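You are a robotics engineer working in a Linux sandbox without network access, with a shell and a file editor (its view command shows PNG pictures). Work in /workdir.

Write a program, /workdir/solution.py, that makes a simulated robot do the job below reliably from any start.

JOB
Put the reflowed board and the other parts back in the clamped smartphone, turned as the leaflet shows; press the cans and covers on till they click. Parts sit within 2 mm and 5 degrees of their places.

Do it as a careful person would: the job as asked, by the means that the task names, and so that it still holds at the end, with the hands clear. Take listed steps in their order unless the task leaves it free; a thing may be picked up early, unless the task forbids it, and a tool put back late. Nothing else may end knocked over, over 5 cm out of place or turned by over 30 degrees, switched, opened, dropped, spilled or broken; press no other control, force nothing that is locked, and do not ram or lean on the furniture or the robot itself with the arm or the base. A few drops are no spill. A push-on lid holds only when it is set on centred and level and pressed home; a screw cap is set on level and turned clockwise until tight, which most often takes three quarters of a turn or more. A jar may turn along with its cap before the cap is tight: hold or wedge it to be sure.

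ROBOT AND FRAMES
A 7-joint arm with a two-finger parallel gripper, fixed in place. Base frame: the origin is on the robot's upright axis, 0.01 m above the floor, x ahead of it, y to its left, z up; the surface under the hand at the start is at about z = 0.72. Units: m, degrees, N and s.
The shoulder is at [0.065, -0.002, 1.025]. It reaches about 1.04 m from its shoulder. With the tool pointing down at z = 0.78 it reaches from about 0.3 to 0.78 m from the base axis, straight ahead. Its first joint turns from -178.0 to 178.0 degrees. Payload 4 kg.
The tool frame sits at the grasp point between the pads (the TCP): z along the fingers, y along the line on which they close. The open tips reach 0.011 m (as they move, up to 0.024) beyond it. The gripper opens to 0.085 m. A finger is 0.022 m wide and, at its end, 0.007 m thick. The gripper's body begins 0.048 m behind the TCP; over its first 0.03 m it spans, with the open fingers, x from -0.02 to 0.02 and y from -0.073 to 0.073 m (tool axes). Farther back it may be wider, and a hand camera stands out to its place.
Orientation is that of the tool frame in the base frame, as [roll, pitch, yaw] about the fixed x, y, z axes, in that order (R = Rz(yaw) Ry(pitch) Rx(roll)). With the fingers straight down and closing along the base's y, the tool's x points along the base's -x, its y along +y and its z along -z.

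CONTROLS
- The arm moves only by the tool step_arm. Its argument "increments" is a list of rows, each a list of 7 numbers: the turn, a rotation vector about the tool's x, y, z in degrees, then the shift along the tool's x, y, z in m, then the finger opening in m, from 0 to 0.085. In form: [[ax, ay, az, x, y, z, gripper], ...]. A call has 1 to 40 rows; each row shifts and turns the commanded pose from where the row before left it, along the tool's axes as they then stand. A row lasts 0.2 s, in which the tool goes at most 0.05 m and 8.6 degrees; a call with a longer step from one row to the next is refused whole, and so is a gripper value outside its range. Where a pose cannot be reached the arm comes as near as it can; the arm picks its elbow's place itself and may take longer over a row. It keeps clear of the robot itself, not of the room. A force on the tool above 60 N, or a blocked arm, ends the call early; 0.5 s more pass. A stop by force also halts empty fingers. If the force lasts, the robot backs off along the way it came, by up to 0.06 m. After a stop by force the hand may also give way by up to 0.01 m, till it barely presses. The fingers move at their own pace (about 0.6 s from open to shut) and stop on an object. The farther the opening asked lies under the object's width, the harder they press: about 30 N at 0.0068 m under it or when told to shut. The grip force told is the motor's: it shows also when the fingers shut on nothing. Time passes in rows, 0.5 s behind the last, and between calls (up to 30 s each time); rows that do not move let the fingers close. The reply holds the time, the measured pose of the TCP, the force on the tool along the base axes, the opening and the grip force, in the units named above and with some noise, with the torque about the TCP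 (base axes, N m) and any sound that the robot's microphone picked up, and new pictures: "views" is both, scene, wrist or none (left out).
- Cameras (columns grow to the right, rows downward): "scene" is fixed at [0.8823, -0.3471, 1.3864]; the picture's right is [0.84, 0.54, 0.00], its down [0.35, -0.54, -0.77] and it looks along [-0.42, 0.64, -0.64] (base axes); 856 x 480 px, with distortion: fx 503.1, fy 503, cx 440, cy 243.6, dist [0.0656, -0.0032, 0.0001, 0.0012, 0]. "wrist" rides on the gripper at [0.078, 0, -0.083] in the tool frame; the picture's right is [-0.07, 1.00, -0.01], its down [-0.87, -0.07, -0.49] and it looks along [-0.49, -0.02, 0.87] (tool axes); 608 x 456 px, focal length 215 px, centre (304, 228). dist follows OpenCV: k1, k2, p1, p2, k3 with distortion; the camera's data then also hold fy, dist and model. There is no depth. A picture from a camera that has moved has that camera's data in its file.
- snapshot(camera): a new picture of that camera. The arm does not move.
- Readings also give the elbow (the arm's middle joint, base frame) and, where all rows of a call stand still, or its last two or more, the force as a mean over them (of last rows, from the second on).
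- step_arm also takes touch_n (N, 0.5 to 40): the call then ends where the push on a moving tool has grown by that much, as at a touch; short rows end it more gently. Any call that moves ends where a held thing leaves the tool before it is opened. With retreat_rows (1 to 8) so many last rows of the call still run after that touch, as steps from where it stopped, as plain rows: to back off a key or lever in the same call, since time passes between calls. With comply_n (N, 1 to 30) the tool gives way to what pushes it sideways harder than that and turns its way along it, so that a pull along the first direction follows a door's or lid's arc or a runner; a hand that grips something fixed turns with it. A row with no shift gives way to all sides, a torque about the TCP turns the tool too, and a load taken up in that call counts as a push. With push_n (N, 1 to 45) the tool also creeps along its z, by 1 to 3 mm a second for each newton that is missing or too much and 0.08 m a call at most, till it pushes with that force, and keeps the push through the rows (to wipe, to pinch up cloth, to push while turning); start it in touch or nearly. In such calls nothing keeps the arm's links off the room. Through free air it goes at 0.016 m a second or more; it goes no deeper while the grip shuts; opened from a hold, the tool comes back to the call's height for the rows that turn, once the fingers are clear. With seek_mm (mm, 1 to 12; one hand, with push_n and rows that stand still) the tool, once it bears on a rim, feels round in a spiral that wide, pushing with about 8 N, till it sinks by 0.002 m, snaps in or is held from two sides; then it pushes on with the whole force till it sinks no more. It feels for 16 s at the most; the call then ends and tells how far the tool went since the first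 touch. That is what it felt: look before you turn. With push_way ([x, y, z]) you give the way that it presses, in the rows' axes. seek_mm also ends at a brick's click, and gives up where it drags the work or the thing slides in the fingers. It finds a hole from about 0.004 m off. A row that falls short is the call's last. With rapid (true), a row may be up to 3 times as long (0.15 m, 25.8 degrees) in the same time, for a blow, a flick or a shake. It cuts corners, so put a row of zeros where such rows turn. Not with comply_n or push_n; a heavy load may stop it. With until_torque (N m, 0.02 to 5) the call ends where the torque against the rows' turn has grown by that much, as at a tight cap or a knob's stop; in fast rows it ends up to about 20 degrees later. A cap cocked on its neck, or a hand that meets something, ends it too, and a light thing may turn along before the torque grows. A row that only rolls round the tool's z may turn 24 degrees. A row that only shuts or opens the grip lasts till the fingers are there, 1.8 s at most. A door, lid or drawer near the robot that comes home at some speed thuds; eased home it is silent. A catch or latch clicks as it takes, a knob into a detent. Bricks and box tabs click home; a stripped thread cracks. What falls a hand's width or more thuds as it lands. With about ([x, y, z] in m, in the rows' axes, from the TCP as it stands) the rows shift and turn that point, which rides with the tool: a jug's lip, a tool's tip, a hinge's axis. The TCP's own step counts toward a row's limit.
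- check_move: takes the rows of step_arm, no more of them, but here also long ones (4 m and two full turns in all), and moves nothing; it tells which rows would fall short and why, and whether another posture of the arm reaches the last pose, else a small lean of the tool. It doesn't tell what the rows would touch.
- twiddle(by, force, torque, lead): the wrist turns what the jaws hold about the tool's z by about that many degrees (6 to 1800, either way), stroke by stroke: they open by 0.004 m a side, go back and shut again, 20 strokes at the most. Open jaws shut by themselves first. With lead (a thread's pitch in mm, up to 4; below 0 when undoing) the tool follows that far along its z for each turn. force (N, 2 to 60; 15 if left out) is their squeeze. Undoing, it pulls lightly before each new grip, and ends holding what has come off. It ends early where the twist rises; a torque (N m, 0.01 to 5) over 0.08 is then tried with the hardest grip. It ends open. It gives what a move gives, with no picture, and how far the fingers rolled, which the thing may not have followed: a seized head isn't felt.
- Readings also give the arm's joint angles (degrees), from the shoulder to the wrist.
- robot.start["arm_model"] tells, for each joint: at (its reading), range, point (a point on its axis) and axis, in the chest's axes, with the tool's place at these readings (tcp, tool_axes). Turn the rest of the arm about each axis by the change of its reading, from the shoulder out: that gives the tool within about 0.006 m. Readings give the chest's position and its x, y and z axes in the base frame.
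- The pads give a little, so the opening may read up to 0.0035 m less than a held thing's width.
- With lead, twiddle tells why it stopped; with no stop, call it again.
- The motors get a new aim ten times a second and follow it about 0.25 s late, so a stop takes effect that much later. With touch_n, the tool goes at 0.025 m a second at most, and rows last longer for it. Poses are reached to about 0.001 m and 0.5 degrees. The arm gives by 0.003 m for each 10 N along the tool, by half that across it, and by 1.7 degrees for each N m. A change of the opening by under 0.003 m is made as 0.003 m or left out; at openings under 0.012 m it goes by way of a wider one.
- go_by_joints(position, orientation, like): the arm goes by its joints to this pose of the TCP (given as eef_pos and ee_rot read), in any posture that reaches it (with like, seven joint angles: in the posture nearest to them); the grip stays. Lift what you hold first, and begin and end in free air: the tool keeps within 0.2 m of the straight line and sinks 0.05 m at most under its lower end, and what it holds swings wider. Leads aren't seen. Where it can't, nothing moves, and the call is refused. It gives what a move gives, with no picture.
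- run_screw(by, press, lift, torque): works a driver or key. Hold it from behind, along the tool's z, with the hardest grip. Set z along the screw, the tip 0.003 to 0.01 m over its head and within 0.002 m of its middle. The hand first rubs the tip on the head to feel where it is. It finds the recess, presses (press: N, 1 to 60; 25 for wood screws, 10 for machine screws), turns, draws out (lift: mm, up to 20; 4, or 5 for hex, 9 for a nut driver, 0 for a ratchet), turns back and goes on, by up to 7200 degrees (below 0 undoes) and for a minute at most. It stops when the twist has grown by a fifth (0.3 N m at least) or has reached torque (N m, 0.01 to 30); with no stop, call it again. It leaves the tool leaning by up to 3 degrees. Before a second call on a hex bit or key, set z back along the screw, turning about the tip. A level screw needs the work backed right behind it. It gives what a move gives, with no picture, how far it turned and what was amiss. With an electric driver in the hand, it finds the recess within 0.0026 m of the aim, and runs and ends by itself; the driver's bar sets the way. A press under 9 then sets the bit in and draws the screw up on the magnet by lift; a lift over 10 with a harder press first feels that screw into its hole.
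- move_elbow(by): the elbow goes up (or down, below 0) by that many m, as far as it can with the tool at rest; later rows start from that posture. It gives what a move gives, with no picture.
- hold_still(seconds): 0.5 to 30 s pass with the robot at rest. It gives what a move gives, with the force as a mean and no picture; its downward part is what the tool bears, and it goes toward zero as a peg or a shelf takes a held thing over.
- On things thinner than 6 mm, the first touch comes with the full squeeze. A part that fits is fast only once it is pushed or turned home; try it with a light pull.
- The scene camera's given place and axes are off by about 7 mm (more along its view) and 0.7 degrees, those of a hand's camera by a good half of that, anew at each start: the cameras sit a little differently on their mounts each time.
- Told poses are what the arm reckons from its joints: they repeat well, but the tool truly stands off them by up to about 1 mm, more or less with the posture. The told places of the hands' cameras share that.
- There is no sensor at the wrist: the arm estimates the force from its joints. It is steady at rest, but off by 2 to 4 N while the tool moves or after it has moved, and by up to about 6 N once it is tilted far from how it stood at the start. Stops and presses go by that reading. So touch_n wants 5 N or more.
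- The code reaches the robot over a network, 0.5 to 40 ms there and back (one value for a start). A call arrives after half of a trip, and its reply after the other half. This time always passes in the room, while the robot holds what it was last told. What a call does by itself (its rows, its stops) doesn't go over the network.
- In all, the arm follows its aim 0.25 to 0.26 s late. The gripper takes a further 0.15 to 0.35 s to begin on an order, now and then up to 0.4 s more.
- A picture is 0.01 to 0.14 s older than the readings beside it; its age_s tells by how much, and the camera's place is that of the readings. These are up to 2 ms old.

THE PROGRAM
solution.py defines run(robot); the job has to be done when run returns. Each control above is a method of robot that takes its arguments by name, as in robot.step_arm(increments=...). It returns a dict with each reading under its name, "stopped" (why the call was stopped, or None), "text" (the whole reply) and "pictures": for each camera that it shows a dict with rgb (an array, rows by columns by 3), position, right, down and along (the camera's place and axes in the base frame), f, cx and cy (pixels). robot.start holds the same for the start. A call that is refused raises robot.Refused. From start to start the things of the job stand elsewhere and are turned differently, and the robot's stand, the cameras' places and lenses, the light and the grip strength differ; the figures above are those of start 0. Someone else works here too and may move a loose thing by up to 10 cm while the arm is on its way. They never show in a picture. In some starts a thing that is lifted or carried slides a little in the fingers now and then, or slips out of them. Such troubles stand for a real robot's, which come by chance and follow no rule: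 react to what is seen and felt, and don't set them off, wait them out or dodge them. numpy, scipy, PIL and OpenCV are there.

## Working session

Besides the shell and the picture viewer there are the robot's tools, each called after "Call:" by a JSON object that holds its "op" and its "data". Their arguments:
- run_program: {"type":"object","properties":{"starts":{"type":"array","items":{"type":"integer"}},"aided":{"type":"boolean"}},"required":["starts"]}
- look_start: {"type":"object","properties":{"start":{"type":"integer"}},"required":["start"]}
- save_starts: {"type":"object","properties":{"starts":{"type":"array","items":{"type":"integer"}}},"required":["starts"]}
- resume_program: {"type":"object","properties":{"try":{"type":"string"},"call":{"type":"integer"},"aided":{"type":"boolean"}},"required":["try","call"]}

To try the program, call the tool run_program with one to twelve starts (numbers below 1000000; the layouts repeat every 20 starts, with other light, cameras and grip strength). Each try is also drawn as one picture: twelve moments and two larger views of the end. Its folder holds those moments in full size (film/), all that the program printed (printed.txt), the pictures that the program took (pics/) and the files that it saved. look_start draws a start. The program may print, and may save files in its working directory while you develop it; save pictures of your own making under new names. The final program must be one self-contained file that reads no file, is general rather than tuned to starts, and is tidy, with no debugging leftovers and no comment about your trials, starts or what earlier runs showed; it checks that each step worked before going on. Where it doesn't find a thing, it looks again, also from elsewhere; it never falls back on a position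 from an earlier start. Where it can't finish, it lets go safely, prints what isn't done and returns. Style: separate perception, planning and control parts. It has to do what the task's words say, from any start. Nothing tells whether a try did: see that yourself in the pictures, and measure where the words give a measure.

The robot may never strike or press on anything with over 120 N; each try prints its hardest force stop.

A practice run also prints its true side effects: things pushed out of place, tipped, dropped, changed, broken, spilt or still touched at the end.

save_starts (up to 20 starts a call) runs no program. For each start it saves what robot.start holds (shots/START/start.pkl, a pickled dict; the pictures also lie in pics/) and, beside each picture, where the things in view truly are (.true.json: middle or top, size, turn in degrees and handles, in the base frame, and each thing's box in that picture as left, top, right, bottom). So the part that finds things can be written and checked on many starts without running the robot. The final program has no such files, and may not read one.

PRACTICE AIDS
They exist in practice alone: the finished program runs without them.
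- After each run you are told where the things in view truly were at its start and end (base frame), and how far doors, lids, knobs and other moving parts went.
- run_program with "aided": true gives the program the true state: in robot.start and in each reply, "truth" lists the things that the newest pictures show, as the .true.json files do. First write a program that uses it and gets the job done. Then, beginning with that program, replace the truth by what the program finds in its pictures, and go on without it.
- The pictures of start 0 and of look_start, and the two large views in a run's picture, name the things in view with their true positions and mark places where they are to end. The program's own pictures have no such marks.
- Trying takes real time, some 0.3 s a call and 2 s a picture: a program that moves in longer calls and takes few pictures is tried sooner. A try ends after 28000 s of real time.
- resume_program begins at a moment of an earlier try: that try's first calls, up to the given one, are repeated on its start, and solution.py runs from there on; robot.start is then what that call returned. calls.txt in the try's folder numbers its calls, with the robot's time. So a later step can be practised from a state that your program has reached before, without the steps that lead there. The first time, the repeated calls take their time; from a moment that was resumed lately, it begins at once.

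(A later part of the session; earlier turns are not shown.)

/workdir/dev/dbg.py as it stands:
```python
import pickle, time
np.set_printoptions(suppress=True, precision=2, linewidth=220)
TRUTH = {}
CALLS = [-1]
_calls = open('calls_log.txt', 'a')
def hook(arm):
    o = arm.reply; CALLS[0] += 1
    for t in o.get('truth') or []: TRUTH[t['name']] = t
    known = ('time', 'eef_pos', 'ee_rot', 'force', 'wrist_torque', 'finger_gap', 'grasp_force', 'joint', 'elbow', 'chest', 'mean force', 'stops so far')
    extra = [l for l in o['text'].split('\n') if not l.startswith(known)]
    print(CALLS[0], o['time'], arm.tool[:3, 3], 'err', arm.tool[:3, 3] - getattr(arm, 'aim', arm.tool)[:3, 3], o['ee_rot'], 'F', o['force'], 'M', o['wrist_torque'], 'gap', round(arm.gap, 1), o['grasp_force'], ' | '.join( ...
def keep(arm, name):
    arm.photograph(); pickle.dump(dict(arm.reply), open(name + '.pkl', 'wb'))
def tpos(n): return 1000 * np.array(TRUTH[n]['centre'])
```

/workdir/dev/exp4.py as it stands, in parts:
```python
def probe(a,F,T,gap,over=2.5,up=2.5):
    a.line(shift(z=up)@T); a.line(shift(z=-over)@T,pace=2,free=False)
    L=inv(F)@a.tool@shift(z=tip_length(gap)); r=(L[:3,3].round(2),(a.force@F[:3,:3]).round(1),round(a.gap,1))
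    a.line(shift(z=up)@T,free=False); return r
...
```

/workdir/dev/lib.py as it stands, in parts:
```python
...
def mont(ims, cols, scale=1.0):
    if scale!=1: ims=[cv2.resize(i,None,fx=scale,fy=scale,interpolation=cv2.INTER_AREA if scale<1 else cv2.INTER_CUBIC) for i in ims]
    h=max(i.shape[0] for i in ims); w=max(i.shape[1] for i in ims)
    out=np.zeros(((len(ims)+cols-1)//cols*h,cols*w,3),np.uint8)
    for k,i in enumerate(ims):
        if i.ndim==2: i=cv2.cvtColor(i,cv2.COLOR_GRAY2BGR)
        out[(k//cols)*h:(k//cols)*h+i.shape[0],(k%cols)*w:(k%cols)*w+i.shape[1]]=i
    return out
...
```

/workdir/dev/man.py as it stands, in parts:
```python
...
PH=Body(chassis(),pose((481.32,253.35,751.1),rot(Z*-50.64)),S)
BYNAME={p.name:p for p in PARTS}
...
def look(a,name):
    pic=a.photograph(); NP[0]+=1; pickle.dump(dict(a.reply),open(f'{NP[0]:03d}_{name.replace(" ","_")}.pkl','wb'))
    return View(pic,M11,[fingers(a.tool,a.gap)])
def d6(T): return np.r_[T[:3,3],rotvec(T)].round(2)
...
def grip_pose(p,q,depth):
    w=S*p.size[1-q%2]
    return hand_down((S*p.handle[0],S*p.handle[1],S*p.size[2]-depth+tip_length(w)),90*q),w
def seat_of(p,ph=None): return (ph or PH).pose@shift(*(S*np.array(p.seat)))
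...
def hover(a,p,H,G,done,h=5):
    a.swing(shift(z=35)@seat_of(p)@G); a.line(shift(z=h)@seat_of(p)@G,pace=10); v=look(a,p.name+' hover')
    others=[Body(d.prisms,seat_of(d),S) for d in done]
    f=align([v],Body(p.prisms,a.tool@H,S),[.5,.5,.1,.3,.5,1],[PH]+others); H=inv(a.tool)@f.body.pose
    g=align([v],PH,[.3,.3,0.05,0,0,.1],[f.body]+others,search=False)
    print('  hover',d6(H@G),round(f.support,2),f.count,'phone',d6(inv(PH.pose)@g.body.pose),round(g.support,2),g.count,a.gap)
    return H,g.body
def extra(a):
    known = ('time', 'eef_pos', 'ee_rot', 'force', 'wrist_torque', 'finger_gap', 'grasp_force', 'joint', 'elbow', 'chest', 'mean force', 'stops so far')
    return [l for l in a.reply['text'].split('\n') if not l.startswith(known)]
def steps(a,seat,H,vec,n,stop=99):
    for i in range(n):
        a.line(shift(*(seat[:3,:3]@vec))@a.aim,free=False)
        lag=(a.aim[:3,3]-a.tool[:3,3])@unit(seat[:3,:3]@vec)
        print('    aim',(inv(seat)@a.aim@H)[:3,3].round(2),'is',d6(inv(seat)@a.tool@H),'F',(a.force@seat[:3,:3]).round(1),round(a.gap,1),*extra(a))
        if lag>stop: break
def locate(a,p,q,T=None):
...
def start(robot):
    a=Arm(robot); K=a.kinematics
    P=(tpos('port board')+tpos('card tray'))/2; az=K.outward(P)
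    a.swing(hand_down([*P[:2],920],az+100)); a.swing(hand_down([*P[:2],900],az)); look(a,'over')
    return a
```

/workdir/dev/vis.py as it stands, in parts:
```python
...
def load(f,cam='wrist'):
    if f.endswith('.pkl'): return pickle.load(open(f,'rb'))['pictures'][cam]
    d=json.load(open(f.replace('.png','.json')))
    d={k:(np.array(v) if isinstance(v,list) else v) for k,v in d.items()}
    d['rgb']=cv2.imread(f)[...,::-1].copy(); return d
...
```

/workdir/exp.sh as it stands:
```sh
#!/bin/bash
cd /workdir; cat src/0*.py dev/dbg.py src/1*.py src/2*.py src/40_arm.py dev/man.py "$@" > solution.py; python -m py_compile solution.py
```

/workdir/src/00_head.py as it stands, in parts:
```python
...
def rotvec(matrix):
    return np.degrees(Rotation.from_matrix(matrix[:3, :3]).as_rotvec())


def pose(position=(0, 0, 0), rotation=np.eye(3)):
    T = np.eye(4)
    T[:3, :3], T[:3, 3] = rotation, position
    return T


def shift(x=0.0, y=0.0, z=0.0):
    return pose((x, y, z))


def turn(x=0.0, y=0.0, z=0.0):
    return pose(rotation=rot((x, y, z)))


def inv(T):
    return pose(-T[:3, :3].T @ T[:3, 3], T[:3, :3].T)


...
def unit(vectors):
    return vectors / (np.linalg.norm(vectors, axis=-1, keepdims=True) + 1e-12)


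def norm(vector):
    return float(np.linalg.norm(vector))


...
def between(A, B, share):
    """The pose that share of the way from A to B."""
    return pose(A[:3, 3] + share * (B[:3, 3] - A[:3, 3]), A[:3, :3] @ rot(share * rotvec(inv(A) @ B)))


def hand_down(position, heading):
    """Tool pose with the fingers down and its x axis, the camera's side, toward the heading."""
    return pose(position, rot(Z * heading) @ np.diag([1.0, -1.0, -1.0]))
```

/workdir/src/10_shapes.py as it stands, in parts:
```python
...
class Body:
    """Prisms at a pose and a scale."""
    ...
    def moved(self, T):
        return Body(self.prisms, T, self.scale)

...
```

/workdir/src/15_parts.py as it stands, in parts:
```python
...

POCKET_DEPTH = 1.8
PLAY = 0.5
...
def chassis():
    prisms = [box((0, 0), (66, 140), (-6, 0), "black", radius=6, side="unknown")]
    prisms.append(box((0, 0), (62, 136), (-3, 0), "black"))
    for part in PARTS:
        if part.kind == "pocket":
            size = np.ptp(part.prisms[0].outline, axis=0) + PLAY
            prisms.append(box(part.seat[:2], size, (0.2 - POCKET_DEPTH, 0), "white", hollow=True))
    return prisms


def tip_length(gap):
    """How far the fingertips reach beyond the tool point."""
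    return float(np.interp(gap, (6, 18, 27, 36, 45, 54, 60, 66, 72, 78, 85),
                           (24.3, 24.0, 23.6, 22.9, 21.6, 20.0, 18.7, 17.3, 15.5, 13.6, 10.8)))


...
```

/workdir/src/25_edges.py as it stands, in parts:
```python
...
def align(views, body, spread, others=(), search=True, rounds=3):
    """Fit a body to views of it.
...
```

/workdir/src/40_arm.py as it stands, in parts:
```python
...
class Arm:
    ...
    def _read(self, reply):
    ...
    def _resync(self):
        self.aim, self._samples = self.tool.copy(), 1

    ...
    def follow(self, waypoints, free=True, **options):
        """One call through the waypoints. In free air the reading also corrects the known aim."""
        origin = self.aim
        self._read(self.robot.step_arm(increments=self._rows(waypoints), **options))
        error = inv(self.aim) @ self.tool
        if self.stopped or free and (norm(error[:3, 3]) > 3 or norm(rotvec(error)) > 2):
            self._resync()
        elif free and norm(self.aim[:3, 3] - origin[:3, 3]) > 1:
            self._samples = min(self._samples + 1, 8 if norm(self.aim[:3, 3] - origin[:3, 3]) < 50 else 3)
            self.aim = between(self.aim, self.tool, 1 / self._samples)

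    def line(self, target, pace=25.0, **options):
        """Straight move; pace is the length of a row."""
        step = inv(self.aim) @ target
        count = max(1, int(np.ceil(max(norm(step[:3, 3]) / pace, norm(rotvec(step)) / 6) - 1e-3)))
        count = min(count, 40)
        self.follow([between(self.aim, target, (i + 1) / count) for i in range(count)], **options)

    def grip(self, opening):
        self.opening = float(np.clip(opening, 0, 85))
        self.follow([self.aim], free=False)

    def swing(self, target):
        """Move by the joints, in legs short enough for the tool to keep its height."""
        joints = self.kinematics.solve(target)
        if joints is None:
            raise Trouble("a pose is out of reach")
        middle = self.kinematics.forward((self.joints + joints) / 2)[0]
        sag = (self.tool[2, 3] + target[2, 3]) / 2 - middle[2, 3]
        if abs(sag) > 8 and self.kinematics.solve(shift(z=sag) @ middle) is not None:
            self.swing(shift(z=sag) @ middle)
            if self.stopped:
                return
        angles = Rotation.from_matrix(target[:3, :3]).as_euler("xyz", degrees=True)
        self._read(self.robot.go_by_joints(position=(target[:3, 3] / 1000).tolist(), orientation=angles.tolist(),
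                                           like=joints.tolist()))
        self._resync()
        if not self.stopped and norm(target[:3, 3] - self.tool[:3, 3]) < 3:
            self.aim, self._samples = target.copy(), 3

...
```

Call:
{"op": "run_program", "data": {"starts": [11], "aided": true}}

```text
start 11: the program ran to its end; ended at 232 s after 224 calls; force stops 0; side effects: none; picture: runs/011_start11/film.png
truly, at the start (base frame, m): reflowed main board middle [0.411, 0.389, 0.736], turned -78.0 degrees; main camera middle [0.352, 0.358, 0.738], turned -100.0 degrees; wide camera middle [0.34, 0.41, 0.737], turned -42.0 degrees; macro camera middle [0.267, 0.453, 0.737], turned 95.0 degrees; earpiece middle [0.256, 0.501, 0.736], turned -69.0 degrees; coin motor middle [0.324, 0.463, 0.736], turned 122.0 degrees; audio jack middle [0.28, 0.398, 0.737], turned 9.0 degrees; loudspeaker middle [0.289, 0.345, 0.737], turned -62.0 degrees; port board middle [0.224, 0.336, 0.737], turned 100.0 degrees; phone battery middle [0.665, 0.164, 0.737], turned 105.0 degrees; card tray middle [0.507, 0.054, 0.735], turned -58.0 degrees; large shield can middle [0.392, 0.452, 0.734], turned 106.0 degrees; small shield can middle [0.377, 0.516, 0.734], turned 17.0 degrees; board cover middle [0.579, 0.103, 0.734], turned 124.0 degrees; lower cover middle [0.201, 0.424, 0.734], turned -74.0 degrees; back cover middle [0.539, -0.063, 0.73], turned -40.0 degrees
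truly, at the end (base frame, m): reflowed main board middle [0.411, 0.389, 0.736], turned -78.0 degrees; main camera middle [0.352, 0.358, 0.738], turned -100.0 degrees; wide camera middle [0.34, 0.41, 0.737], turned -42.0 degrees; macro camera middle [0.267, 0.453, 0.737], turned 95.0 degrees; earpiece middle [0.256, 0.501, 0.736], turned -69.0 degrees; coin motor middle [0.324, 0.463, 0.736], turned 122.0 degrees; audio jack middle [0.28, 0.398, 0.737], turned 9.0 degrees; loudspeaker middle [0.289, 0.345, 0.737], turned -62.0 degrees; port board middle [0.224, 0.336, 0.737], turned 100.0 degrees; phone battery middle [0.665, 0.164, 0.737], turned 105.0 degrees; card tray middle [0.507, 0.054, 0.735], turned -58.0 degrees; large shield can middle [0.392, 0.452, 0.734], turned 106.0 degrees; small shield can middle [0.377, 0.516, 0.734], turned 17.0 degrees; board cover middle [0.579, 0.103, 0.734], turned 124.0 degrees; lower cover middle [0.201, 0.424, 0.734], turned -74.0 degrees; back cover middle [0.539, -0.063, 0.73], turned -40.0 degrees
inner -1 1.03 [-6.12 -9.8  -2.4 ] [-1.2 -2.6  5.3] 80.7
inner -1 1.37 [-6.46 -9.93 -2.3 ] [ 0.  -1.1  5.5] 80.7
inner -1 2.22 [-7.31 -9.99 -2.  ] [-0.7 -0.9  5. ] 80.7
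inner -1 2.45 [ -7.54 -10.04  -1.4 ] [ 1.  -3.9  8.1] 81.5
inner -1 5.12 [-10.21  -9.67  -1.2 ] [ 0.5 -1.9  7.4] 81.3
outer 5.56 [ 19.33 -19.2   -1.1 ] [-2.  -0.3  5.9] 9.2
outer 6.5 [ 18.39 -19.55  -1.8 ] [-0.9 -0.   6.2] 9.2
outer 6.38 [ 18.51 -20.25  -1.9 ] [-0.8 -1.9  4.8] 9.2
outer 6.37 [ 18.52 -20.39  -1.9 ] [-1.  -1.1  5.7] 9.2
outer 6.55 [ 18.34 -19.98  -1.9 ] [-1.1 -0.4  6.3] 9.2
outer 7.31 [ 17.58 -19.45  -1.9 ] [-0.9 -0.5  4.1] 9.7
outer 7.4 [ 17.49 -20.06  -1.9 ] [-0.9 -0.7  5.5] 9.7
outer 7.46 [ 17.43 -20.14  -1.9 ] [-1.2 -0.8  5.3] 9.2
outer 7.55 [ 17.34 -19.94  -1.9 ] [ 0.2 -0.9  4.7] 9.2
outer 9.06 [ 15.83 -20.51  -1.8 ] [-0.4 -1.5  4.4] 9.2
wide 9.06 [  9.69 -39.66   0.3 ] [-0.5 -1.9 11. ] 9.2
wide 9.84 [  9.69 -38.88   0.2 ] [-1.2 -2.6  8.9] 9.2
wide 10.07 [  9.88 -38.65  -0.1 ] [-0.8 -2.4  8.6] 9.2
wide 10.84 [ 10.51 -37.88  -1.7 ] [-1.  -0.6  4.1] 9.7
wide 11.17 [ 10.27 -37.55  -1.9 ] [-0.  -1.9  5.9] 9.7
wide 11.2 [ 10.55 -37.52  -1.9 ] [-1.2 -0.5  5.8] 9.7
wide 11.96 [  9.62 -36.76  -1.8 ] [-1.  -0.9  5.4] 9.7
floor 4 [  0.19 -14.67  -2.3 ] [-1.3 -1.6  6.4] 3.5
floor 15 [  0.08 -14.96  -1.78] [ 0.2 -1.   6.5] 14.3
floor 25 [  0.14 -14.89  -1.69] [-0.7 -1.   4.5] 24.3
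floor 35 [  0.22 -14.95  -2.18] [-0.4 -1.   5. ] 35.6
floor 44 [  0.03 -15.18  -1.84] [-0.8 -0.9  5.5] 44.8
reflowed main board at [411.34 388.41 734.7   -0.27   0.31 -78.51] 0.9040667361835245 959
reflowed main board 3.4914 [-0.13  0.35  2.85] [ 0.2 -0.2  4.9] 0.0
reflowed main board 3.4914 [-0.45  0.86  2.95] [ 1.5 -1.5  8.2] 0.0
reflowed main board 2.3276000000000003 [6.63 1.99 3.35] [0.2 0.6 6.3] 0.0
large shield can at [392.02 451.54 732.76  -0.47   0.21 -73.8 ] 1.0 224
large shield can 1.9044 [-0.2   0.48  1.55] [ 0.7 -0.1  3.6] 0.0
large shield can 1.9044 [-0.3   0.82  1.35] [ 1.5 -2.1  9.5] 0.0
main camera at [351.7  356.93 733.66   0.02  -0.01  -9.62] 0.8525179856115108 278
main camera 6.348000000000001 [0.01 0.16 6.25] [-0.9 -0.9  4.8] 1.1
main camera 6.348000000000001 [0.11 1.07 5.95] [-1.7 -0.2 10.5] 0.0
loudspeaker at [289.21 344.67 734.21  -0.09   0.02 -61.28] 0.8702290076335878 262
loudspeaker 4.5494 [-0.3   0.49  4.05] [-0.9  0.   3.3] 0.0
lower cover at [201.   423.95 731.61  -0.03   0.05 -74.06] 0.8295454545454546 264
lower cover 3.1740000000000004 [-0.13  0.3   2.55] [-0.3 -1.8  3.4] 0.0
```

```bash
cd /workdir && head -42 runs/011_start11/printed.txt
```

```text
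inner 1 -0.97 [ 4.12 -9.87 -4.9 ] [-0.2 -0.2  1. ] 79.9
inner 1 -0.64 [ 4.45 -9.63 -4.  ] [-1.3 -0.3  1.9] 79.9
inner 1 -0.25 [ 4.84 -9.95 -4.3 ] [-0.5  0.2  0.4] 79.9
inner 1 0.3 [ 5.39 -9.75 -5.2 ] [ 0.1 -0.1  0.8] 80.5
inner 1 0.23 [ 5.32 -9.97 -4.3 ] [-0.1 -0.   1.3] 80.5
inner 1 0.23 [ 5.32 -9.97 -4.8 ] [-0.9 -0.9  1.7] 80.5
inner 1 0.54 [  5.63 -10.    -2.6 ] [-0.9 -1.9  4.6] 80.7
inner 1 1.04 [  6.13 -10.02  -2.3 ] [-1.4 -1.3  5.9] 80.7
inner 1 1.37 [ 6.46 -9.78 -2.5 ] [-1.4 -1.3  5.3] 80.7
inner 1 2.01 [ 7.1  -9.79 -2.  ] [-0.  -0.6  5.7] 80.7
inner 1 2.14 [ 7.23 -9.11 -1.8 ] [-1.3  0.   6.2] 81.3
inner 1 2.73 [ 7.82 -9.64 -1.3 ] [-0.7 -1.8  6.4] 81.3
inner 1 4.54 [ 9.63 -9.96 -1.3 ] [-2.2 -2.2  7.8] 81.3
inner -1 -0.94 [-4.15 -9.55 -4.6 ] [-0.5 -0.4  1.2] 79.9
inner -1 -0.3 [ -4.79 -10.33  -5.1 ] [ 0.4 -0.3  1.3] 79.9
inner -1 0.03 [-5.12 -9.79 -5.5 ] [ 0.3 -0.4  0.5] 80.5
inner -1 0.08 [ -5.17 -10.01  -5.2 ] [-0.3 -0.2  1.1] 79.9
inner -1 0.03 [-5.12 -9.77 -3.8 ] [0.7 0.4 0.9] 80.5
inner -1 0.23 [-5.32 -9.96 -2.7 ] [ 0.7 -1.5  5.4] 81.3
inner -1 0.99 [-6.08 -9.73 -2.3 ] [-1.  -0.9  5. ] 80.7
inner -1 0.67 [-5.76 -9.86 -2.4 ] [ 0.3 -1.9  5.9] 80.7
inner -1 1.03 [-6.12 -9.8  -2.4 ] [-1.2 -2.6  5.3] 80.7
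inner -1 1.37 [-6.46 -9.93 -2.3 ] [ 0.  -1.1  5.5] 80.7
inner -1 2.22 [-7.31 -9.99 -2.  ] [-0.7 -0.9  5. ] 80.7
inner -1 2.45 [ -7.54 -10.04  -1.4 ] [ 1.  -3.9  8.1] 81.5
inner -1 5.12 [-10.21  -9.67  -1.2 ] [ 0.5 -1.9  7.4] 81.3
outer 5.56 [ 19.33 -19.2   -1.1 ] [-2.  -0.3  5.9] 9.2
outer 6.5 [ 18.39 -19.55  -1.8 ] [-0.9 -0.   6.2] 9.2
outer 6.38 [ 18.51 -20.25  -1.9 ] [-0.8 -1.9  4.8] 9.2
outer 6.37 [ 18.52 -20.39  -1.9 ] [-1.  -1.1  5.7] 9.2
outer 6.55 [ 18.34 -19.98  -1.9 ] [-1.1 -0.4  6.3] 9.2
outer 7.31 [ 17.58 -19.45  -1.9 ] [-0.9 -0.5  4.1] 9.7
outer 7.4 [ 17.49 -20.06  -1.9 ] [-0.9 -0.7  5.5] 9.7
outer 7.46 [ 17.43 -20.14  -1.9 ] [-1.2 -0.8  5.3] 9.2
outer 7.55 [ 17.34 -19.94  -1.9 ] [ 0.2 -0.9  4.7] 9.2
outer 9.06 [ 15.83 -20.51  -1.8 ] [-0.4 -1.5  4.4] 9.2
wide 9.06 [  9.69 -39.66   0.3 ] [-0.5 -1.9 11. ] 9.2
wide 9.84 [  9.69 -38.88   0.2 ] [-1.2 -2.6  8.9] 9.2
wide 10.07 [  9.88 -38.65  -0.1 ] [-0.8 -2.4  8.6] 9.2
wide 10.84 [ 10.51 -37.88  -1.7 ] [-1.  -0.6  4.1] 9.7
wide 11.17 [ 10.27 -37.55  -1.9 ] [-0.  -1.9  5.9] 9.7
wide 11.2 [ 10.55 -37.52  -1.9 ] [-1.2 -0.5  5.8] 9.7
```

```bash
cd /workdir && sed -n 1,4p dev/exp4.py >> dev/man.py && cat > dev/exp5.py <<'E'
def run(robot):
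    a=start(robot); F=PH.pose
    a.swing(F@hand_down((0,-10,60),90)); a.grip(20); v=look(a,'g'); print(d6(inv(F)@align([v],PH,[.3,.3,0.05,0,0,.1],search=False).body.pose))
    for sgn in (1,-1):
        a.line(F@hand_down((sgn*40,-10,35),90)); R=[]
        for d in np.arange(-1,5.1,.4):
            r=probe(a,F,F@hand_down((sgn*(28.25*S+10+d),-10,tip_length(20)),90),20,3.5,1.5); R.append((round(abs(r[0][0])-(28.25*S+10),2),r[0][2],r[1][2],r[2]))
        print('inner edge on pocket rim',sgn); print(np.array(sorted(R)).T); R=[]
        for d in np.arange(1.5,7.1,.4):
            r=probe(a,F,F@hand_down((sgn*(28.25*S-10-d),-10,tip_length(20)),90),20,3.5,1.5); R.append((round(28.25*S-10-abs(r[0][0]),2),r[0][2],r[1][2],r[2]))
        print('outer edge on pocket rim',sgn); print(np.array(sorted(R)).T); R=[]
        for d in np.arange(-1,8.1,.6):
            r=probe(a,F,F@hand_down((sgn*(33*S+10+d),-10,tip_length(20)),90),20,3+max(0,d-4),1.5); R.append((round(abs(r[0][0])-33*S-10,2),r[0][2],r[1][2],r[2]))
        print('outer edge on phone side',sgn); print(np.array(sorted(R)).T)
    a.line(F@hand_down((0,-10,60),90))
E
./exp.sh dev/exp5.py
```

```text
(no output)
```

Call:
{"op": "run_program", "data": {"starts": [11], "aided": true}}

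```text
start 11: the program ran to its end; ended at 255 s after 285 calls; force stops 0; side effects: none; picture: runs/012_start11/film.png
truly, at the start (base frame, m): reflowed main board middle [0.411, 0.389, 0.736], turned -78.0 degrees; main camera middle [0.352, 0.358, 0.738], turned -100.0 degrees; wide camera middle [0.34, 0.41, 0.737], turned -42.0 degrees; macro camera middle [0.267, 0.453, 0.737], turned 95.0 degrees; earpiece middle [0.256, 0.501, 0.736], turned -69.0 degrees; coin motor middle [0.324, 0.463, 0.736], turned 122.0 degrees; audio jack middle [0.28, 0.398, 0.737], turned 9.0 degrees; loudspeaker middle [0.289, 0.345, 0.737], turned -62.0 degrees; port board middle [0.224, 0.336, 0.737], turned 100.0 degrees; phone battery middle [0.665, 0.164, 0.737], turned 105.0 degrees; card tray middle [0.507, 0.054, 0.735], turned -58.0 degrees; large shield can middle [0.392, 0.452, 0.734], turned 106.0 degrees; small shield can middle [0.377, 0.516, 0.734], turned 17.0 degrees; board cover middle [0.579, 0.103, 0.734], turned 124.0 degrees; lower cover middle [0.201, 0.424, 0.734], turned -74.0 degrees; back cover middle [0.539, -0.063, 0.73], turned -40.0 degrees
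truly, at the end (base frame, m): reflowed main board middle [0.411, 0.389, 0.736], turned -78.0 degrees; main camera middle [0.352, 0.358, 0.738], turned -100.0 degrees; wide camera middle [0.34, 0.41, 0.737], turned -42.0 degrees; audio jack middle [0.28, 0.398, 0.737], turned 9.0 degrees; loudspeaker middle [0.289, 0.345, 0.737], turned -62.0 degrees; port board middle [0.224, 0.336, 0.737], turned 100.0 degrees; phone battery middle [0.665, 0.164, 0.737], turned 105.0 degrees; card tray middle [0.507, 0.054, 0.735], turned -58.0 degrees; large shield can middle [0.392, 0.452, 0.734], turned 106.0 degrees; small shield can middle [0.377, 0.516, 0.734], turned 17.0 degrees; board cover middle [0.579, 0.103, 0.734], turned 124.0 degrees; lower cover middle [0.201, 0.424, 0.734], turned -74.0 degrees; back cover middle [0.539, -0.063, 0.73], turned -40.0 degrees; blue parts board middle [0.629, 0.063, 0.728], turned -55.0 degrees; blue parts board middle [0.294, 0.429, 0.728], turned -77.0 degrees; leaflet middle [0.711, 0.399, 0.851], turned -53.0 degrees
[0.26 0.1  0.03 0.   0.   0.  ]
inner edge on pocket rim 1
[[-0.86 -0.78 -0.31 -0.24  0.36  1.07  1.1   2.41  2.44  2.83  2.96  3.16  4.    4.18  4.32  5.06]
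 [-1.81 -1.71 -1.91 -1.81 -1.81 -1.01 -1.01 -0.01  0.09  0.19  0.19  0.19  0.29  0.19  0.09  0.39]
 [ 4.4   4.3   4.7   4.6   4.5   3.8   4.9   7.1   6.7   6.5   8.2   8.2   8.7   8.5   9.1   8.9 ]
 [20.5  20.5  20.5  20.5  20.5  20.5  20.5  20.5  20.5  20.5  20.8  20.8  20.8  20.8  20.8  20.5 ]]
outer edge on pocket rim 1
[[ 1.39  1.53  2.12  2.47  2.51  3.56  4.03  4.26  4.28  4.9   5.33  6.72  6.97  7.05]
 [ 0.29  0.29  0.19  0.29  0.29  0.39  0.19  0.39  0.29  0.19 -0.01 -1.71 -1.71 -1.71]
 [ 8.6   9.2   8.7   8.5   8.2   6.8   9.    9.2   8.6   5.8   8.7   4.6   3.8   4.3 ]
 [20.5  20.5  20.5  20.5  20.5  20.5  20.5  20.5  20.5  20.5  20.5  20.5  20.5  20.5 ]]
outer edge on phone side 1
[[-0.86 -0.7   0.2   0.31  2.    2.06  2.28  3.32  3.53  4.92  5.17  5.45  6.7   6.83  7.15  7.61]
 [ 0.29  0.29  0.39  0.39  0.19  0.29  0.29  0.29  0.19 -1.31 -1.61 -1.21 -2.51 -2.31 -5.51 -5.31]
 [ 6.    6.3   7.2   6.8   6.9   6.4   5.5   6.9   7.2   3.6   5.5   6.6   2.4   7.4   2.5   3.6 ]
 [20.5  20.5  20.5  20.5  20.5  20.5  20.5  20.5  20.5  20.5  20.5  20.5  20.5  20.5  20.5  20.5 ]]
inner edge on pocket rim -1
[[-1.05 -0.45 -0.33  0.09  0.34  0.58  0.76  0.81  2.19  2.23  2.29  2.95  3.54  4.06  4.44  5.06]
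 [-1.61 -1.81 -1.81 -1.91 -1.81 -1.71 -1.51 -0.91 -0.11 -0.11  0.19  0.29  0.09  0.19  0.09  0.29]
 [ 5.7   4.    5.4   5.3   4.5   3.6   4.2   6.4   6.2   8.7   8.7   8.8   9.    8.5   8.1   7.7 ]
 [20.5  20.5  20.5  20.5  20.5  20.5  20.8  20.5  20.8  20.8  20.8  20.5  20.5  20.8  20.5  20.5 ]]
outer edge on pocket rim -1
[[ 1.42  2.22  2.25  2.43  2.72  3.96  4.    4.19  4.84  4.85  5.03  6.85  6.89  6.9 ]
 [ 0.19  0.39  0.29  0.19  0.29  0.19  0.29  0.19  0.19  0.19 -0.01 -1.81 -1.71 -1.61]
 [ 8.8   7.9   9.1   8.4   8.4   8.5   8.6   7.5   8.3   8.    7.9   4.4   3.7   3.8 ]
 [20.5  20.5  20.5  20.5  20.5  20.5  20.5  20.5  20.5  20.5  20.5  20.5  20.5  20.5 ]]
outer edge on phone side -1
[[-0.88 -0.08  0.05  0.68  1.08  1.69  2.63  3.39  3.42  5.15  5.21  5.41  6.22  7.14  7.29  7.97]
 [ 0.19  0.29  0.29  0.39  0.49  0.39  0.29  0.09  0.19 -1.31 -1.41 -1.31 -1.81 -5.61 -5.21 -5.41]
 [ 7.3   7.    7.    7.5   6.5   6.8   6.8   6.8   6.7   5.    6.2   7.6   9.9   3.1   3.3   4.5 ]
 [20.5  20.5  20.5  20.8  20.8  20.5  20.5  20.5  20.5  20.5  20.5  20.5  20.5  20.5  20.5  20.5 ]]
```

```bash
cd /workdir
cat > dev/exp6.py <<'E'
def run(robot):
    a=start(robot); F=PH.pose; T0=F@hand_down((0,-10,60),90); rng=np.random.default_rng(0)
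    a.swing(T0); print('first',a.tool[:3,3]-T0[:3,3]); a.aim=T0.copy()
    def go(T,n,z=0,**o): a.follow([between(a.aim,T,(i+1)/n) for i in range(n)]+[T]*z,free=False,**o)
    def spiral(T,r,n,z=0): a.follow([shift(r*(1-i/n)*np.cos(i*1.2),r*(1-i/n)*np.sin(i*1.2),z*(1-i/n)*np.sin(i*2))@T for i in range(1,n+1)],free=False)
    def joints(T):
        a._read(robot.go_by_joints(position=(T[:3,3]/1000).tolist(),orientation=Rotation.from_matrix(T[:3,:3]).as_euler('xyz',degrees=True).tolist(),like=a.joints.tolist())); a.aim=T.copy()
    modes={'1row':lambda T:go(T,1),'1row+10':lambda T:go(T,1,10),'10rows':lambda T:go(T,10),'40rows':lambda T:go(T,40),'touch':lambda T:go(T,3,touch_n=8),'comply':lambda T:go(T,3,comply_n=10),
      'rapid':lambda T:go(T,1,rapid=True),'spiral':lambda T:spiral(T,2,20),'spiralz':lambda T:spiral(T,1.5,36,1.5),'joints':joints}
    for k,m in modes.items():
        E=[];D=[]; t=a.reply['time']
        for i in range(14):
            d=unit(rng.normal(size=3)-(a.aim[:3,3]-T0[:3,3])/5)*3; m(shift(*d)@a.aim); E.append([*(a.tool[:3,3]-a.aim[:3,3]),*rotvec(inv(a.aim)@a.tool)]); D.append(d/3)
        E=np.array(E); al=(E[:,:3]*D).sum(1); print(k,'mean',E.mean(0),'sd',E.std(0),'along',al.mean().round(2),al.std().round(2),'norms',np.sort(np.linalg.norm(E[:,:3],axis=1))[[0,7,-2,-1]],round((a.reply['time']-t)/14,1),'s')
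    for ax in (X,Z):
        R=[]; P=a.aim[:3,3].copy()
        for i in range(50):
            go(shift(*(ax*(.1 if i<30 else -.1)))@a.aim,1); R.append([(a.aim[:3,3]-P)@ax,*(a.tool[:3,3]-P)])
        for r in np.array(R).T: print(' '.join(f'{v*10:3.0f}' for v in r))
E
./exp.sh dev/exp6.py
```

```text
(no output)
```

Call:
{"op": "run_program", "data": {"starts": [11], "aided": true}}

```text
start 11: the program ran to its end; ended at 507 s after 244 calls; force stops 0; side effects: none; picture: runs/013_start11/film.png
truly, at the start (base frame, m): reflowed main board middle [0.411, 0.389, 0.736], turned -78.0 degrees; main camera middle [0.352, 0.358, 0.738], turned -100.0 degrees; wide camera middle [0.34, 0.41, 0.737], turned -42.0 degrees; macro camera middle [0.267, 0.453, 0.737], turned 95.0 degrees; earpiece middle [0.256, 0.501, 0.736], turned -69.0 degrees; coin motor middle [0.324, 0.463, 0.736], turned 122.0 degrees; audio jack middle [0.28, 0.398, 0.737], turned 9.0 degrees; loudspeaker middle [0.289, 0.345, 0.737], turned -62.0 degrees; port board middle [0.224, 0.336, 0.737], turned 100.0 degrees; phone battery middle [0.665, 0.164, 0.737], turned 105.0 degrees; card tray middle [0.507, 0.054, 0.735], turned -58.0 degrees; large shield can middle [0.392, 0.452, 0.734], turned 106.0 degrees; small shield can middle [0.377, 0.516, 0.734], turned 17.0 degrees; board cover middle [0.579, 0.103, 0.734], turned 124.0 degrees; lower cover middle [0.201, 0.424, 0.734], turned -74.0 degrees; back cover middle [0.539, -0.063, 0.73], turned -40.0 degrees
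truly, at the end (base frame, m): reflowed main board middle [0.411, 0.389, 0.736], turned -78.0 degrees; main camera middle [0.352, 0.358, 0.738], turned -100.0 degrees; wide camera middle [0.34, 0.41, 0.737], turned -42.0 degrees; audio jack middle [0.28, 0.398, 0.737], turned 9.0 degrees; loudspeaker middle [0.289, 0.345, 0.737], turned -62.0 degrees; port board middle [0.224, 0.336, 0.737], turned 100.0 degrees; phone battery middle [0.665, 0.164, 0.737], turned 105.0 degrees; card tray middle [0.507, 0.054, 0.735], turned -58.0 degrees; large shield can middle [0.392, 0.452, 0.734], turned 106.0 degrees; small shield can middle [0.377, 0.516, 0.734], turned 17.0 degrees; board cover middle [0.579, 0.103, 0.734], turned 124.0 degrees; lower cover middle [0.201, 0.424, 0.734], turned -74.0 degrees; back cover middle [0.539, -0.063, 0.73], turned -40.0 degrees; blue parts board middle [0.629, 0.063, 0.728], turned -55.0 degrees; blue parts board middle [0.294, 0.429, 0.728], turned -77.0 degrees; leaflet middle [0.711, 0.399, 0.851], turned -53.0 degrees
14] sd [0.35 0.32 0.27 0.   0.   0.  ] along -0.26 0.32 norms [0.21 0.61 0.8  0.86] 8.5 s
touch mean [ 0.07  0.07 -0.03  0.    0.12 -0.17] sd [0.21 0.3  0.28 0.   0.04 0.05] along -0.08 0.24 norms [0.22 0.48 0.63 0.81] 1.1 s
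comply mean [-0.09 -0.06 -0.04  0.    0.11 -0.18] sd [0.29 0.24 0.31 0.   0.03 0.05] along 0.01 0.3 norms [0.24 0.42 0.71 0.73] 1.1 s
rapid mean [-0.13 -0.04 -0.12  0.    0.11 -0.18] sd [0.3  0.21 0.24 0.   0.03 0.05] along 0.09 0.24 norms [0.17 0.43 0.68 0.73] 0.7 s
spiral mean [ 0.06 -0.01 -0.01  0.    0.1  -0.14] sd [0.27 0.34 0.22 0.   0.   0.  ] along 0.05 0.29 norms [0.2  0.53 0.6  0.65] 4.5 s
spiralz mean [ 0.03 -0.06 -0.09  0.    0.1  -0.14] sd [0.26 0.31 0.16 0.   0.   0.  ] along -0.08 0.22 norms [0.07 0.46 0.57 0.68] 7.7 s
joints mean [-0.06  0.02  0.01  0.    0.1  -0.15] sd [0.27 0.26 0.28 0.   0.   0.03] along -0.05 0.3 norms [0.27 0.43 0.62 0.8 ] 0.7 s
  1   3   4   6   7   8  10  11  13  14  15  17  18  20  21  23  24  25  27  28  30  31  32  34  35  37  38  39  41  42  41  39  38  37  35  34  32  31  30  28  27  25  24  23  21  20  18  17  15  14
 -0  -0  -0  11  10  10  10  10  10  10  16  16  16  16  16  16  16  29  29  29  29  29  29  29  40  40  40  40  40  40  40  40  40  40  40  40  29  29  29  29  29  29  29  29  20  20  20  20  20  20
  1   1   1   0   1   1   1   1   1   1   0   0   1   1   0   1   1   0   0   0   0   0   0   0  -1  -2  -1  -1  -1  -1  -1  -1  -1  -1  -1  -1   2   2   2   2   2   2   2   2   1   0   0   0   0   0
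 -4  -3  -3  -4  -5  -4  -4  -4  -4  -4  -4  -5  -4  -4  -4  -4  -4  -2  -3  -2  -2  -2  -2  -2  -2  -4  -3  -3  -4  -3  -3  -4  -4  -3  -3  -3  -4  -3  -4  -4  -3  -4  -4  -3  -3  -3  -4  -4  -3  -3
  1   2   3   4   5   6   7   8   9  10  11  12  13  14  15  16  17  18  19  20  21  22  23  24  25  26  27  28  29  30  29  28  27  26  25  24  23  22  21  20  19  18  17  16  15  14  13  12  11  10
  5   5   5   5   5   5   5   5   5   5   5   5   5   4   4   4   4   4   4   4   4   4   3   4   4   4   4   4   4   4   4   4   4   4   4   4   4   4   4   4   4   4   4   4   4   4   4   4   4   4
  1   1   1   1   1   1   1   1   1   1   1   1   1   1   1   1   1   1   1   1   1   1   0   1   1   1   1   1   1   1   1   1   1   1   1   1   1   1   1   1   1   1   1   1   1   1   1   1   1   2
 -3  -3  -3   5   4   4   5   4   4   4   4   4   4  16  15  15  15  15  15  15  15  15  27  27  26  26  26  26  26  26  26  26  26  26  26  26  26  26  26  17  17  18  17  17  17  17  17  17  17   6
```

```bash
cd /workdir && head -5 runs/013_start11/printed.txt; cat > dev/exp7.py <<'E'
def run(robot):
    a=start(robot); T0=hand_down((480,250,815),0); rng=np.random.default_rng(0)
    a.swing(T0); a.aim=T0.copy(); R=[]
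    def go(T,n=1,z=0):
        a.follow([between(a.aim,T,(i+1)/n) for i in range(n)]+[T]*z,free=False)
        R.append([*(a.aim[:3,3]-T0[:3,3]),*rotvec(a.aim@inv(T0)),*(a.tool[:3,3]-T0[:3,3]),*rotvec(a.tool@inv(T0))])
    go(T0)
    for i in range(150): go(shift(x=rng.uniform(-2,2))@T0)
    for i in range(100): go(shift(*rng.uniform(-2,2,3))@T0)
    for i in range(40): go(shift(z=rng.uniform(-10,10))@T0)
    for i in range(60): go(T0@turn(z=rng.uniform(-1.5,1.5)))
    for i in range(40): go(T0@turn(*rng.uniform(-1.5,1.5,3)))
    np.save('R.npy',np.array(R))
E
./exp.sh dev/exp7.py
```

```text
first [ 0.21 -0.31 -0.2 ]
1row mean [ 0.01 -0.08 -0.2   0.    0.12 -0.17] sd [0.24 0.34 0.24 0.   0.04 0.05] along -0.01 0.25 norms [0.1  0.5  0.78 0.85] 0.7 s
1row+10 mean [-0.08  0.02 -0.02  0.    0.1  -0.14] sd [0.28 0.22 0.32 0.   0.   0.  ] along -0.12 0.29 norms [0.1  0.34 0.87 0.87] 2.7 s
10rows mean [ 0.15 -0.01 -0.06  0.    0.1  -0.15] sd [0.15 0.26 0.33 0.   0.   0.03] along -0.03 0.3 norms [0.27 0.43 0.63 0.84] 2.5 s
40rows mean [-0.01 -0.14  0.14  0.    0.1  -0.14] sd [0.35 0.32 0.27 0.   0.   0.  ] along -0.26 0.32 norms [0.21 0.61 0.8  0.86] 8.5 s
```

Call:
{"op": "run_program", "data": {"starts": [11], "aided": true}}

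```text
start 11: the program ran to its end; ended at 291 s after 395 calls; force stops 0; side effects: none; picture: runs/014_start11/film.png
truly, at the start (base frame, m): reflowed main board middle [0.411, 0.389, 0.736], turned -78.0 degrees; main camera middle [0.352, 0.358, 0.738], turned -100.0 degrees; wide camera middle [0.34, 0.41, 0.737], turned -42.0 degrees; macro camera middle [0.267, 0.453, 0.737], turned 95.0 degrees; earpiece middle [0.256, 0.501, 0.736], turned -69.0 degrees; coin motor middle [0.324, 0.463, 0.736], turned 122.0 degrees; audio jack middle [0.28, 0.398, 0.737], turned 9.0 degrees; loudspeaker middle [0.289, 0.345, 0.737], turned -62.0 degrees; port board middle [0.224, 0.336, 0.737], turned 100.0 degrees; phone battery middle [0.665, 0.164, 0.737], turned 105.0 degrees; card tray middle [0.507, 0.054, 0.735], turned -58.0 degrees; large shield can middle [0.392, 0.452, 0.734], turned 106.0 degrees; small shield can middle [0.377, 0.516, 0.734], turned 17.0 degrees; board cover middle [0.579, 0.103, 0.734], turned 124.0 degrees; lower cover middle [0.201, 0.424, 0.734], turned -74.0 degrees; back cover middle [0.539, -0.063, 0.73], turned -40.0 degrees
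truly, at the end (base frame, m): reflowed main board middle [0.411, 0.389, 0.736], turned -78.0 degrees; main camera middle [0.352, 0.358, 0.738], turned -100.0 degrees; wide camera middle [0.34, 0.41, 0.737], turned -42.0 degrees; selfie camera middle [0.312, 0.515, 0.737], turned -79.0 degrees; coin motor middle [0.324, 0.463, 0.736], turned 122.0 degrees; loudspeaker middle [0.289, 0.345, 0.737], turned -62.0 degrees; port board middle [0.224, 0.336, 0.737], turned 100.0 degrees; phone battery middle [0.665, 0.164, 0.737], turned 105.0 degrees; card tray middle [0.507, 0.054, 0.735], turned -58.0 degrees; large shield can middle [0.392, 0.452, 0.734], turned 106.0 degrees; small shield can middle [0.377, 0.516, 0.734], turned 17.0 degrees; board cover middle [0.579, 0.103, 0.734], turned 124.0 degrees; lower cover middle [0.201, 0.424, 0.734], turned -74.0 degrees; back cover middle [0.539, -0.063, 0.73], turned -40.0 degrees; blue parts board middle [0.629, 0.063, 0.728], turned -55.0 degrees; leaflet middle [0.711, 0.399, 0.851], turned -53.0 degrees
```

```bash
cd /workdir && python -c "import matplotlib; print(matplotlib.__version__)"; cat >> dev/lib.py <<'E'
def scat(x,y,title,w=400,h=300):
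    im=np.full((h,w,3),255,np.uint8); x=np.array(x,float); y=np.array(y,float)
    lo=np.array([x.min(),y.min()]); hi=np.array([x.max(),y.max()]); m=(hi-lo)*.06+1e-6; lo-=m; hi+=m
    f=lambda a,b:(int((a-lo[0])/(hi[0]-lo[0])*w),int(h-(b-lo[1])/(hi[1]-lo[1])*h))
    for k in (0,1):
        st=[s for s in (.01,.02,.05,.1,.2,.5,1,2,5,10,20,50,100,200,500) if (hi[k]-lo[k])/s<11][0]
        for t in np.arange(np.ceil(lo[k]/st),hi[k]/st)*st:
            p,q=(f(t,lo[1]),f(t,hi[1])) if k==0 else (f(lo[0],t),f(hi[0],t))
            cv2.line(im,p,q,(150,)*3 if abs(t)<1e-9 else (225,)*3); cv2.putText(im,f'{t:.3g}',(p[0]+1,p[1]-2),0,.33,(0,0,0))
    for a,b in zip(x,y): cv2.circle(im,f(a,b),2,(200,0,0),-1)
    cv2.putText(im,title,(40,12),0,.42,(0,0,200)); cv2.rectangle(im,(0,0),(w-1,h-1),(0,0,0)); return im
E
cat > tmp/a14.py <<'E'
exec(open('/workdir/dev/lib.py').read())
R=np.load('runs/014_start11/R.npy'); A=R[:,:6]; M=R[:,6:]
want=A[1:]-M[:-1]; did=M[1:]-M[:-1]; err=(M-A)[1:]
s=slice(0,150); t=slice(150,250); z=slice(250,290); y=slice(291,350); r=slice(350,390)
print(M[0],err[s].mean(0),err[s].std(0),did[s].std(0)); print(err[t].mean(0),err[t].std(0)); print(err[z].mean(0),err[z].std(0),did[z].std(0)); print(err[y].mean(0),err[y].std(0),did[y].std(0))
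cv2.imwrite('tmp/a14.png',mont([scat(want[s,0],did[s,0],'x only: did vs want'),scat(want[s,0],err[s,0],'x err vs want'),scat(range(150),M[1:151,1],'y during x'),scat(want[t,:3].ravel(),did[t,:3].ravel(),'3d did vs want per axis'),scat(want[z,2],err[z,2],'z err'),scat(want[y,5],did[y,5],'yaw')],3))
E
python tmp/a14.py
```

```text
[-0.1  0.4 -0.2 -0.2  0.1  0.2] [ 0.05  0.18 -0.08 -0.2   0.1   0.2 ] [0.31 0.26 0.21 0.   0.   0.  ] [1.7  0.23 0.22 0.   0.   0.  ]
[-0.03  0.04 -0.07 -0.2   0.1   0.2 ] [0.26 0.29 0.3  0.01 0.01 0.  ]
[-0.14  0.1   0.07 -0.21  0.11  0.2 ] [0.24 0.25 0.3  0.02 0.03 0.  ] [0.28 0.36 6.71 0.02 0.03 0.  ]
[-0.04  0.1   0.03 -0.18  0.1   0.03] [0.13 0.28 0.13 0.04 0.   0.15] [0.13 0.16 0.09 0.03 0.   1.05]Traceback (most recent call last):
  File "<string>", line 1, in <module>
    import matplotlib; print(matplotlib.__version__)
    ^^^^^^^^^^^^^^^^^
ModuleNotFoundError: No module named 'matplotlib'
```

View /workdir/tmp/a14.png

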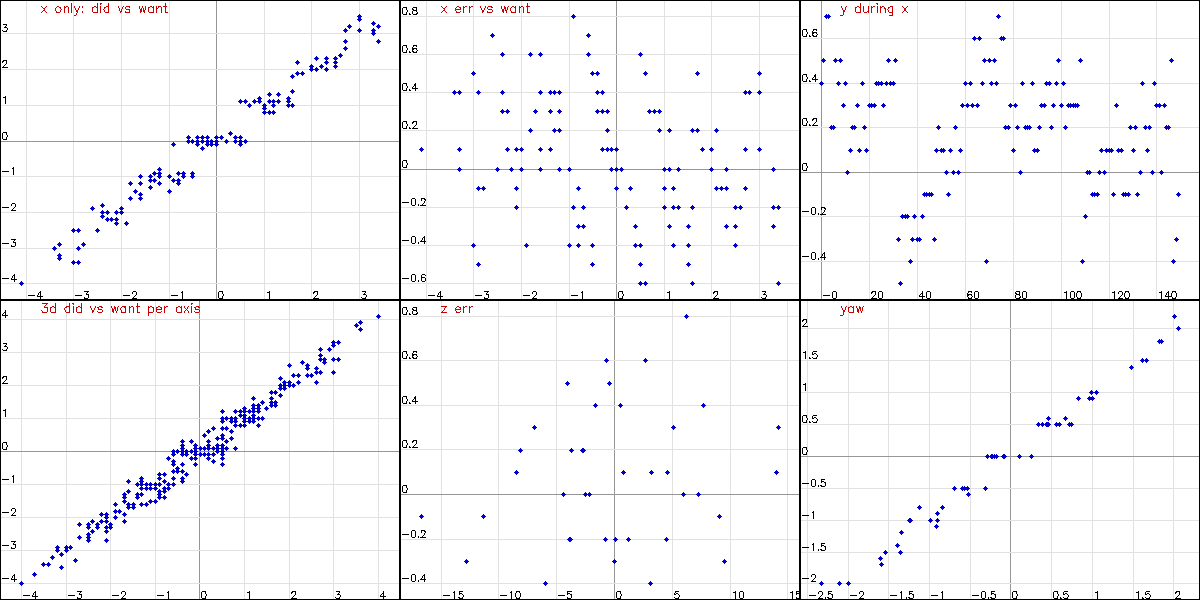

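```bash
cd /workdir
python - <<'E'
s=open('src/40_arm.py').read()
s=s.replace('''        elif free and norm(self.aim[:3, 3] - origin[:3, 3]) > 1:
            self._samples = min(self._samples + 1, 8 if norm(self.aim[:3, 3] - origin[:3, 3]) < 50 else 3)
            self.aim = between(self.aim, self.tool, 1 / self._samples)
''','').replace("        origin = self.aim\n","").replace("self.aim, self._samples = self.tool.copy(), 1","self.aim = self.tool.copy()").replace("self.aim, self._samples = target.copy(), 3","self.aim = target.copy()")
open('src/40_arm.py','w').write(s)
s=open('src/15_parts.py').read()
s=s.replace("POCKET_DEPTH = 1.8","POCKET_DEPTH = 1.9").replace("(0.2 - POCKET_DEPTH, 0)","(0.25 - POCKET_DEPTH, 0)")
open('src/15_parts.py','w').write(s)
E
cat >> dev/man.py <<'E'
PH=PH.moved(shift(z=.2)@PH.pose)
def settle(a,T,tol=.17,tolz=.6,n=40):
    a.line(T,pace=6)
    for i in range(n):
        e=(inv(T)@a.tool)[:3,3]; miss=(abs(e)-(tol,tol,tolz)).max()
        if miss<0: break
        a.follow([shift(z=1.05 if miss<.13 else 5)@T,T])
    a.line(pose(a.tool[:3,3],T[:3,:3]))
    print('  settle',i,d6(inv(T)@a.tool))
def pick(a,p,q,depth,under=2.5):
    T=locate(a,p,q); G,w=grip_pose(p,q,depth)
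    a.grip(w+4); settle(a,T@G,.45,.2); H=inv(a.tool)@T; T0=a.tool
    a.grip(w-under); print('  gripped',round(a.gap-w,2),a.squeeze,a.force,d6(inv(T0)@a.tool),*extra(a)); H[1,3]=inv(G)[1,3]
    a.line(shift(z=6)@a.aim,pace=3); v=look(a,p.name+' held')
    f=align([v],Body(p.prisms,a.tool@H,S),[.4,.4,.1,.5,.5,.5]); print('  held',d6(H@G),d6(inv(a.tool)@f.body.pose@G),round(f.support,2),f.count,round(a.gap-w,2),a.squeeze)
    a.line(shift(z=45)@a.aim)
    return inv(v.blockers[0].pose)@f.body.pose,G,w
def inspect(a,p,seat,ph,done,tag):
    a.line(a.aim@shift(x=-60)); v=look(a,p.name+' '+tag)
    others=[Body(d.prisms,seat_of(d),S) for d in done]
    f=align([v],Body(p.prisms,seat,S),[.7,.7,.1,.3,.3,2],[ph]+others)
    g=align([v],PH,[.3,.3,0.05,0,0,.1],[f.body]+others,search=False)
    print('  '+tag,d6(inv(seat_of(p,g.body))@f.body.pose),round(f.support,2),f.count)
def rub(a,seat,Hp,r=2):
    C=a.aim; a.follow([shift(*(r*min(1,(i+1)/12,(39-i)/6)*np.array([np.cos(i*.7),np.sin(i*.7)])))@C for i in range(40)],free=False)
    print('    rubbed',d6(inv(seat)@a.tool@Hp),a.force,*extra(a))
E
cat > dev/exp8.py <<'E'
def run(robot):
    a=start(robot); done=[]
    for name,q,depth,off in (('reflowed main board',1,3,(0,0)),('small shield can',1,3,(0,0)),('large shield can',0,3,(.6,.5)),('macro camera',0,3,(.6,.5)),('wide camera',1,3,(0,0)),('main camera',1,3,(-1,1)),('loudspeaker',1,3,(.7,.7))):
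        p=BYNAME[name]
        H,G,w=pick(a,p,q,depth)
        H,ph=hover(a,p,H,G,done,7); seat=seat_of(p,ph)
        T=seat@G; T=shift(*((seat@shift(*off))[:3,3]-(T@H)[:3,3]))@T
        settle(a,shift(z=3.6 if 'board' in name else 2.8)@T); print('  call',CALLS[0])
        steps(a,seat,H,-1.05*Z,8,.8); look(a,name+' down')
        a.grip(w+2); print('  open',a.gap,a.force,*extra(a)); a.line(shift(z=12)@a.aim,pace=4)
        inspect(a,p,seat,ph,done,'after')
        a.grip(4); Hp=inv(hand_down((0,0,S*p.height+tip_length(4)),90*q))
        a.line(shift(z=8)@seat@inv(Hp)); a.line(shift(z=3)@seat@inv(Hp))
        steps(a,seat,Hp,-2.1*Z,14,7)
        a.line(shift(z=a.tool[2,3]-1.5-a.aim[2,3])@a.aim,free=False); rub(a,seat,Hp)
        steps(a,seat,Hp,-3.15*Z,14,9)
        a.line(shift(z=15)@seat@inv(Hp),pace=6)
        inspect(a,p,seat,ph,done,'pressed')
        a.line(shift(z=25)@a.aim); done.append(p); print('  call',CALLS[0])
E
./exp.sh dev/exp8.py
```

```text
(no output)
```

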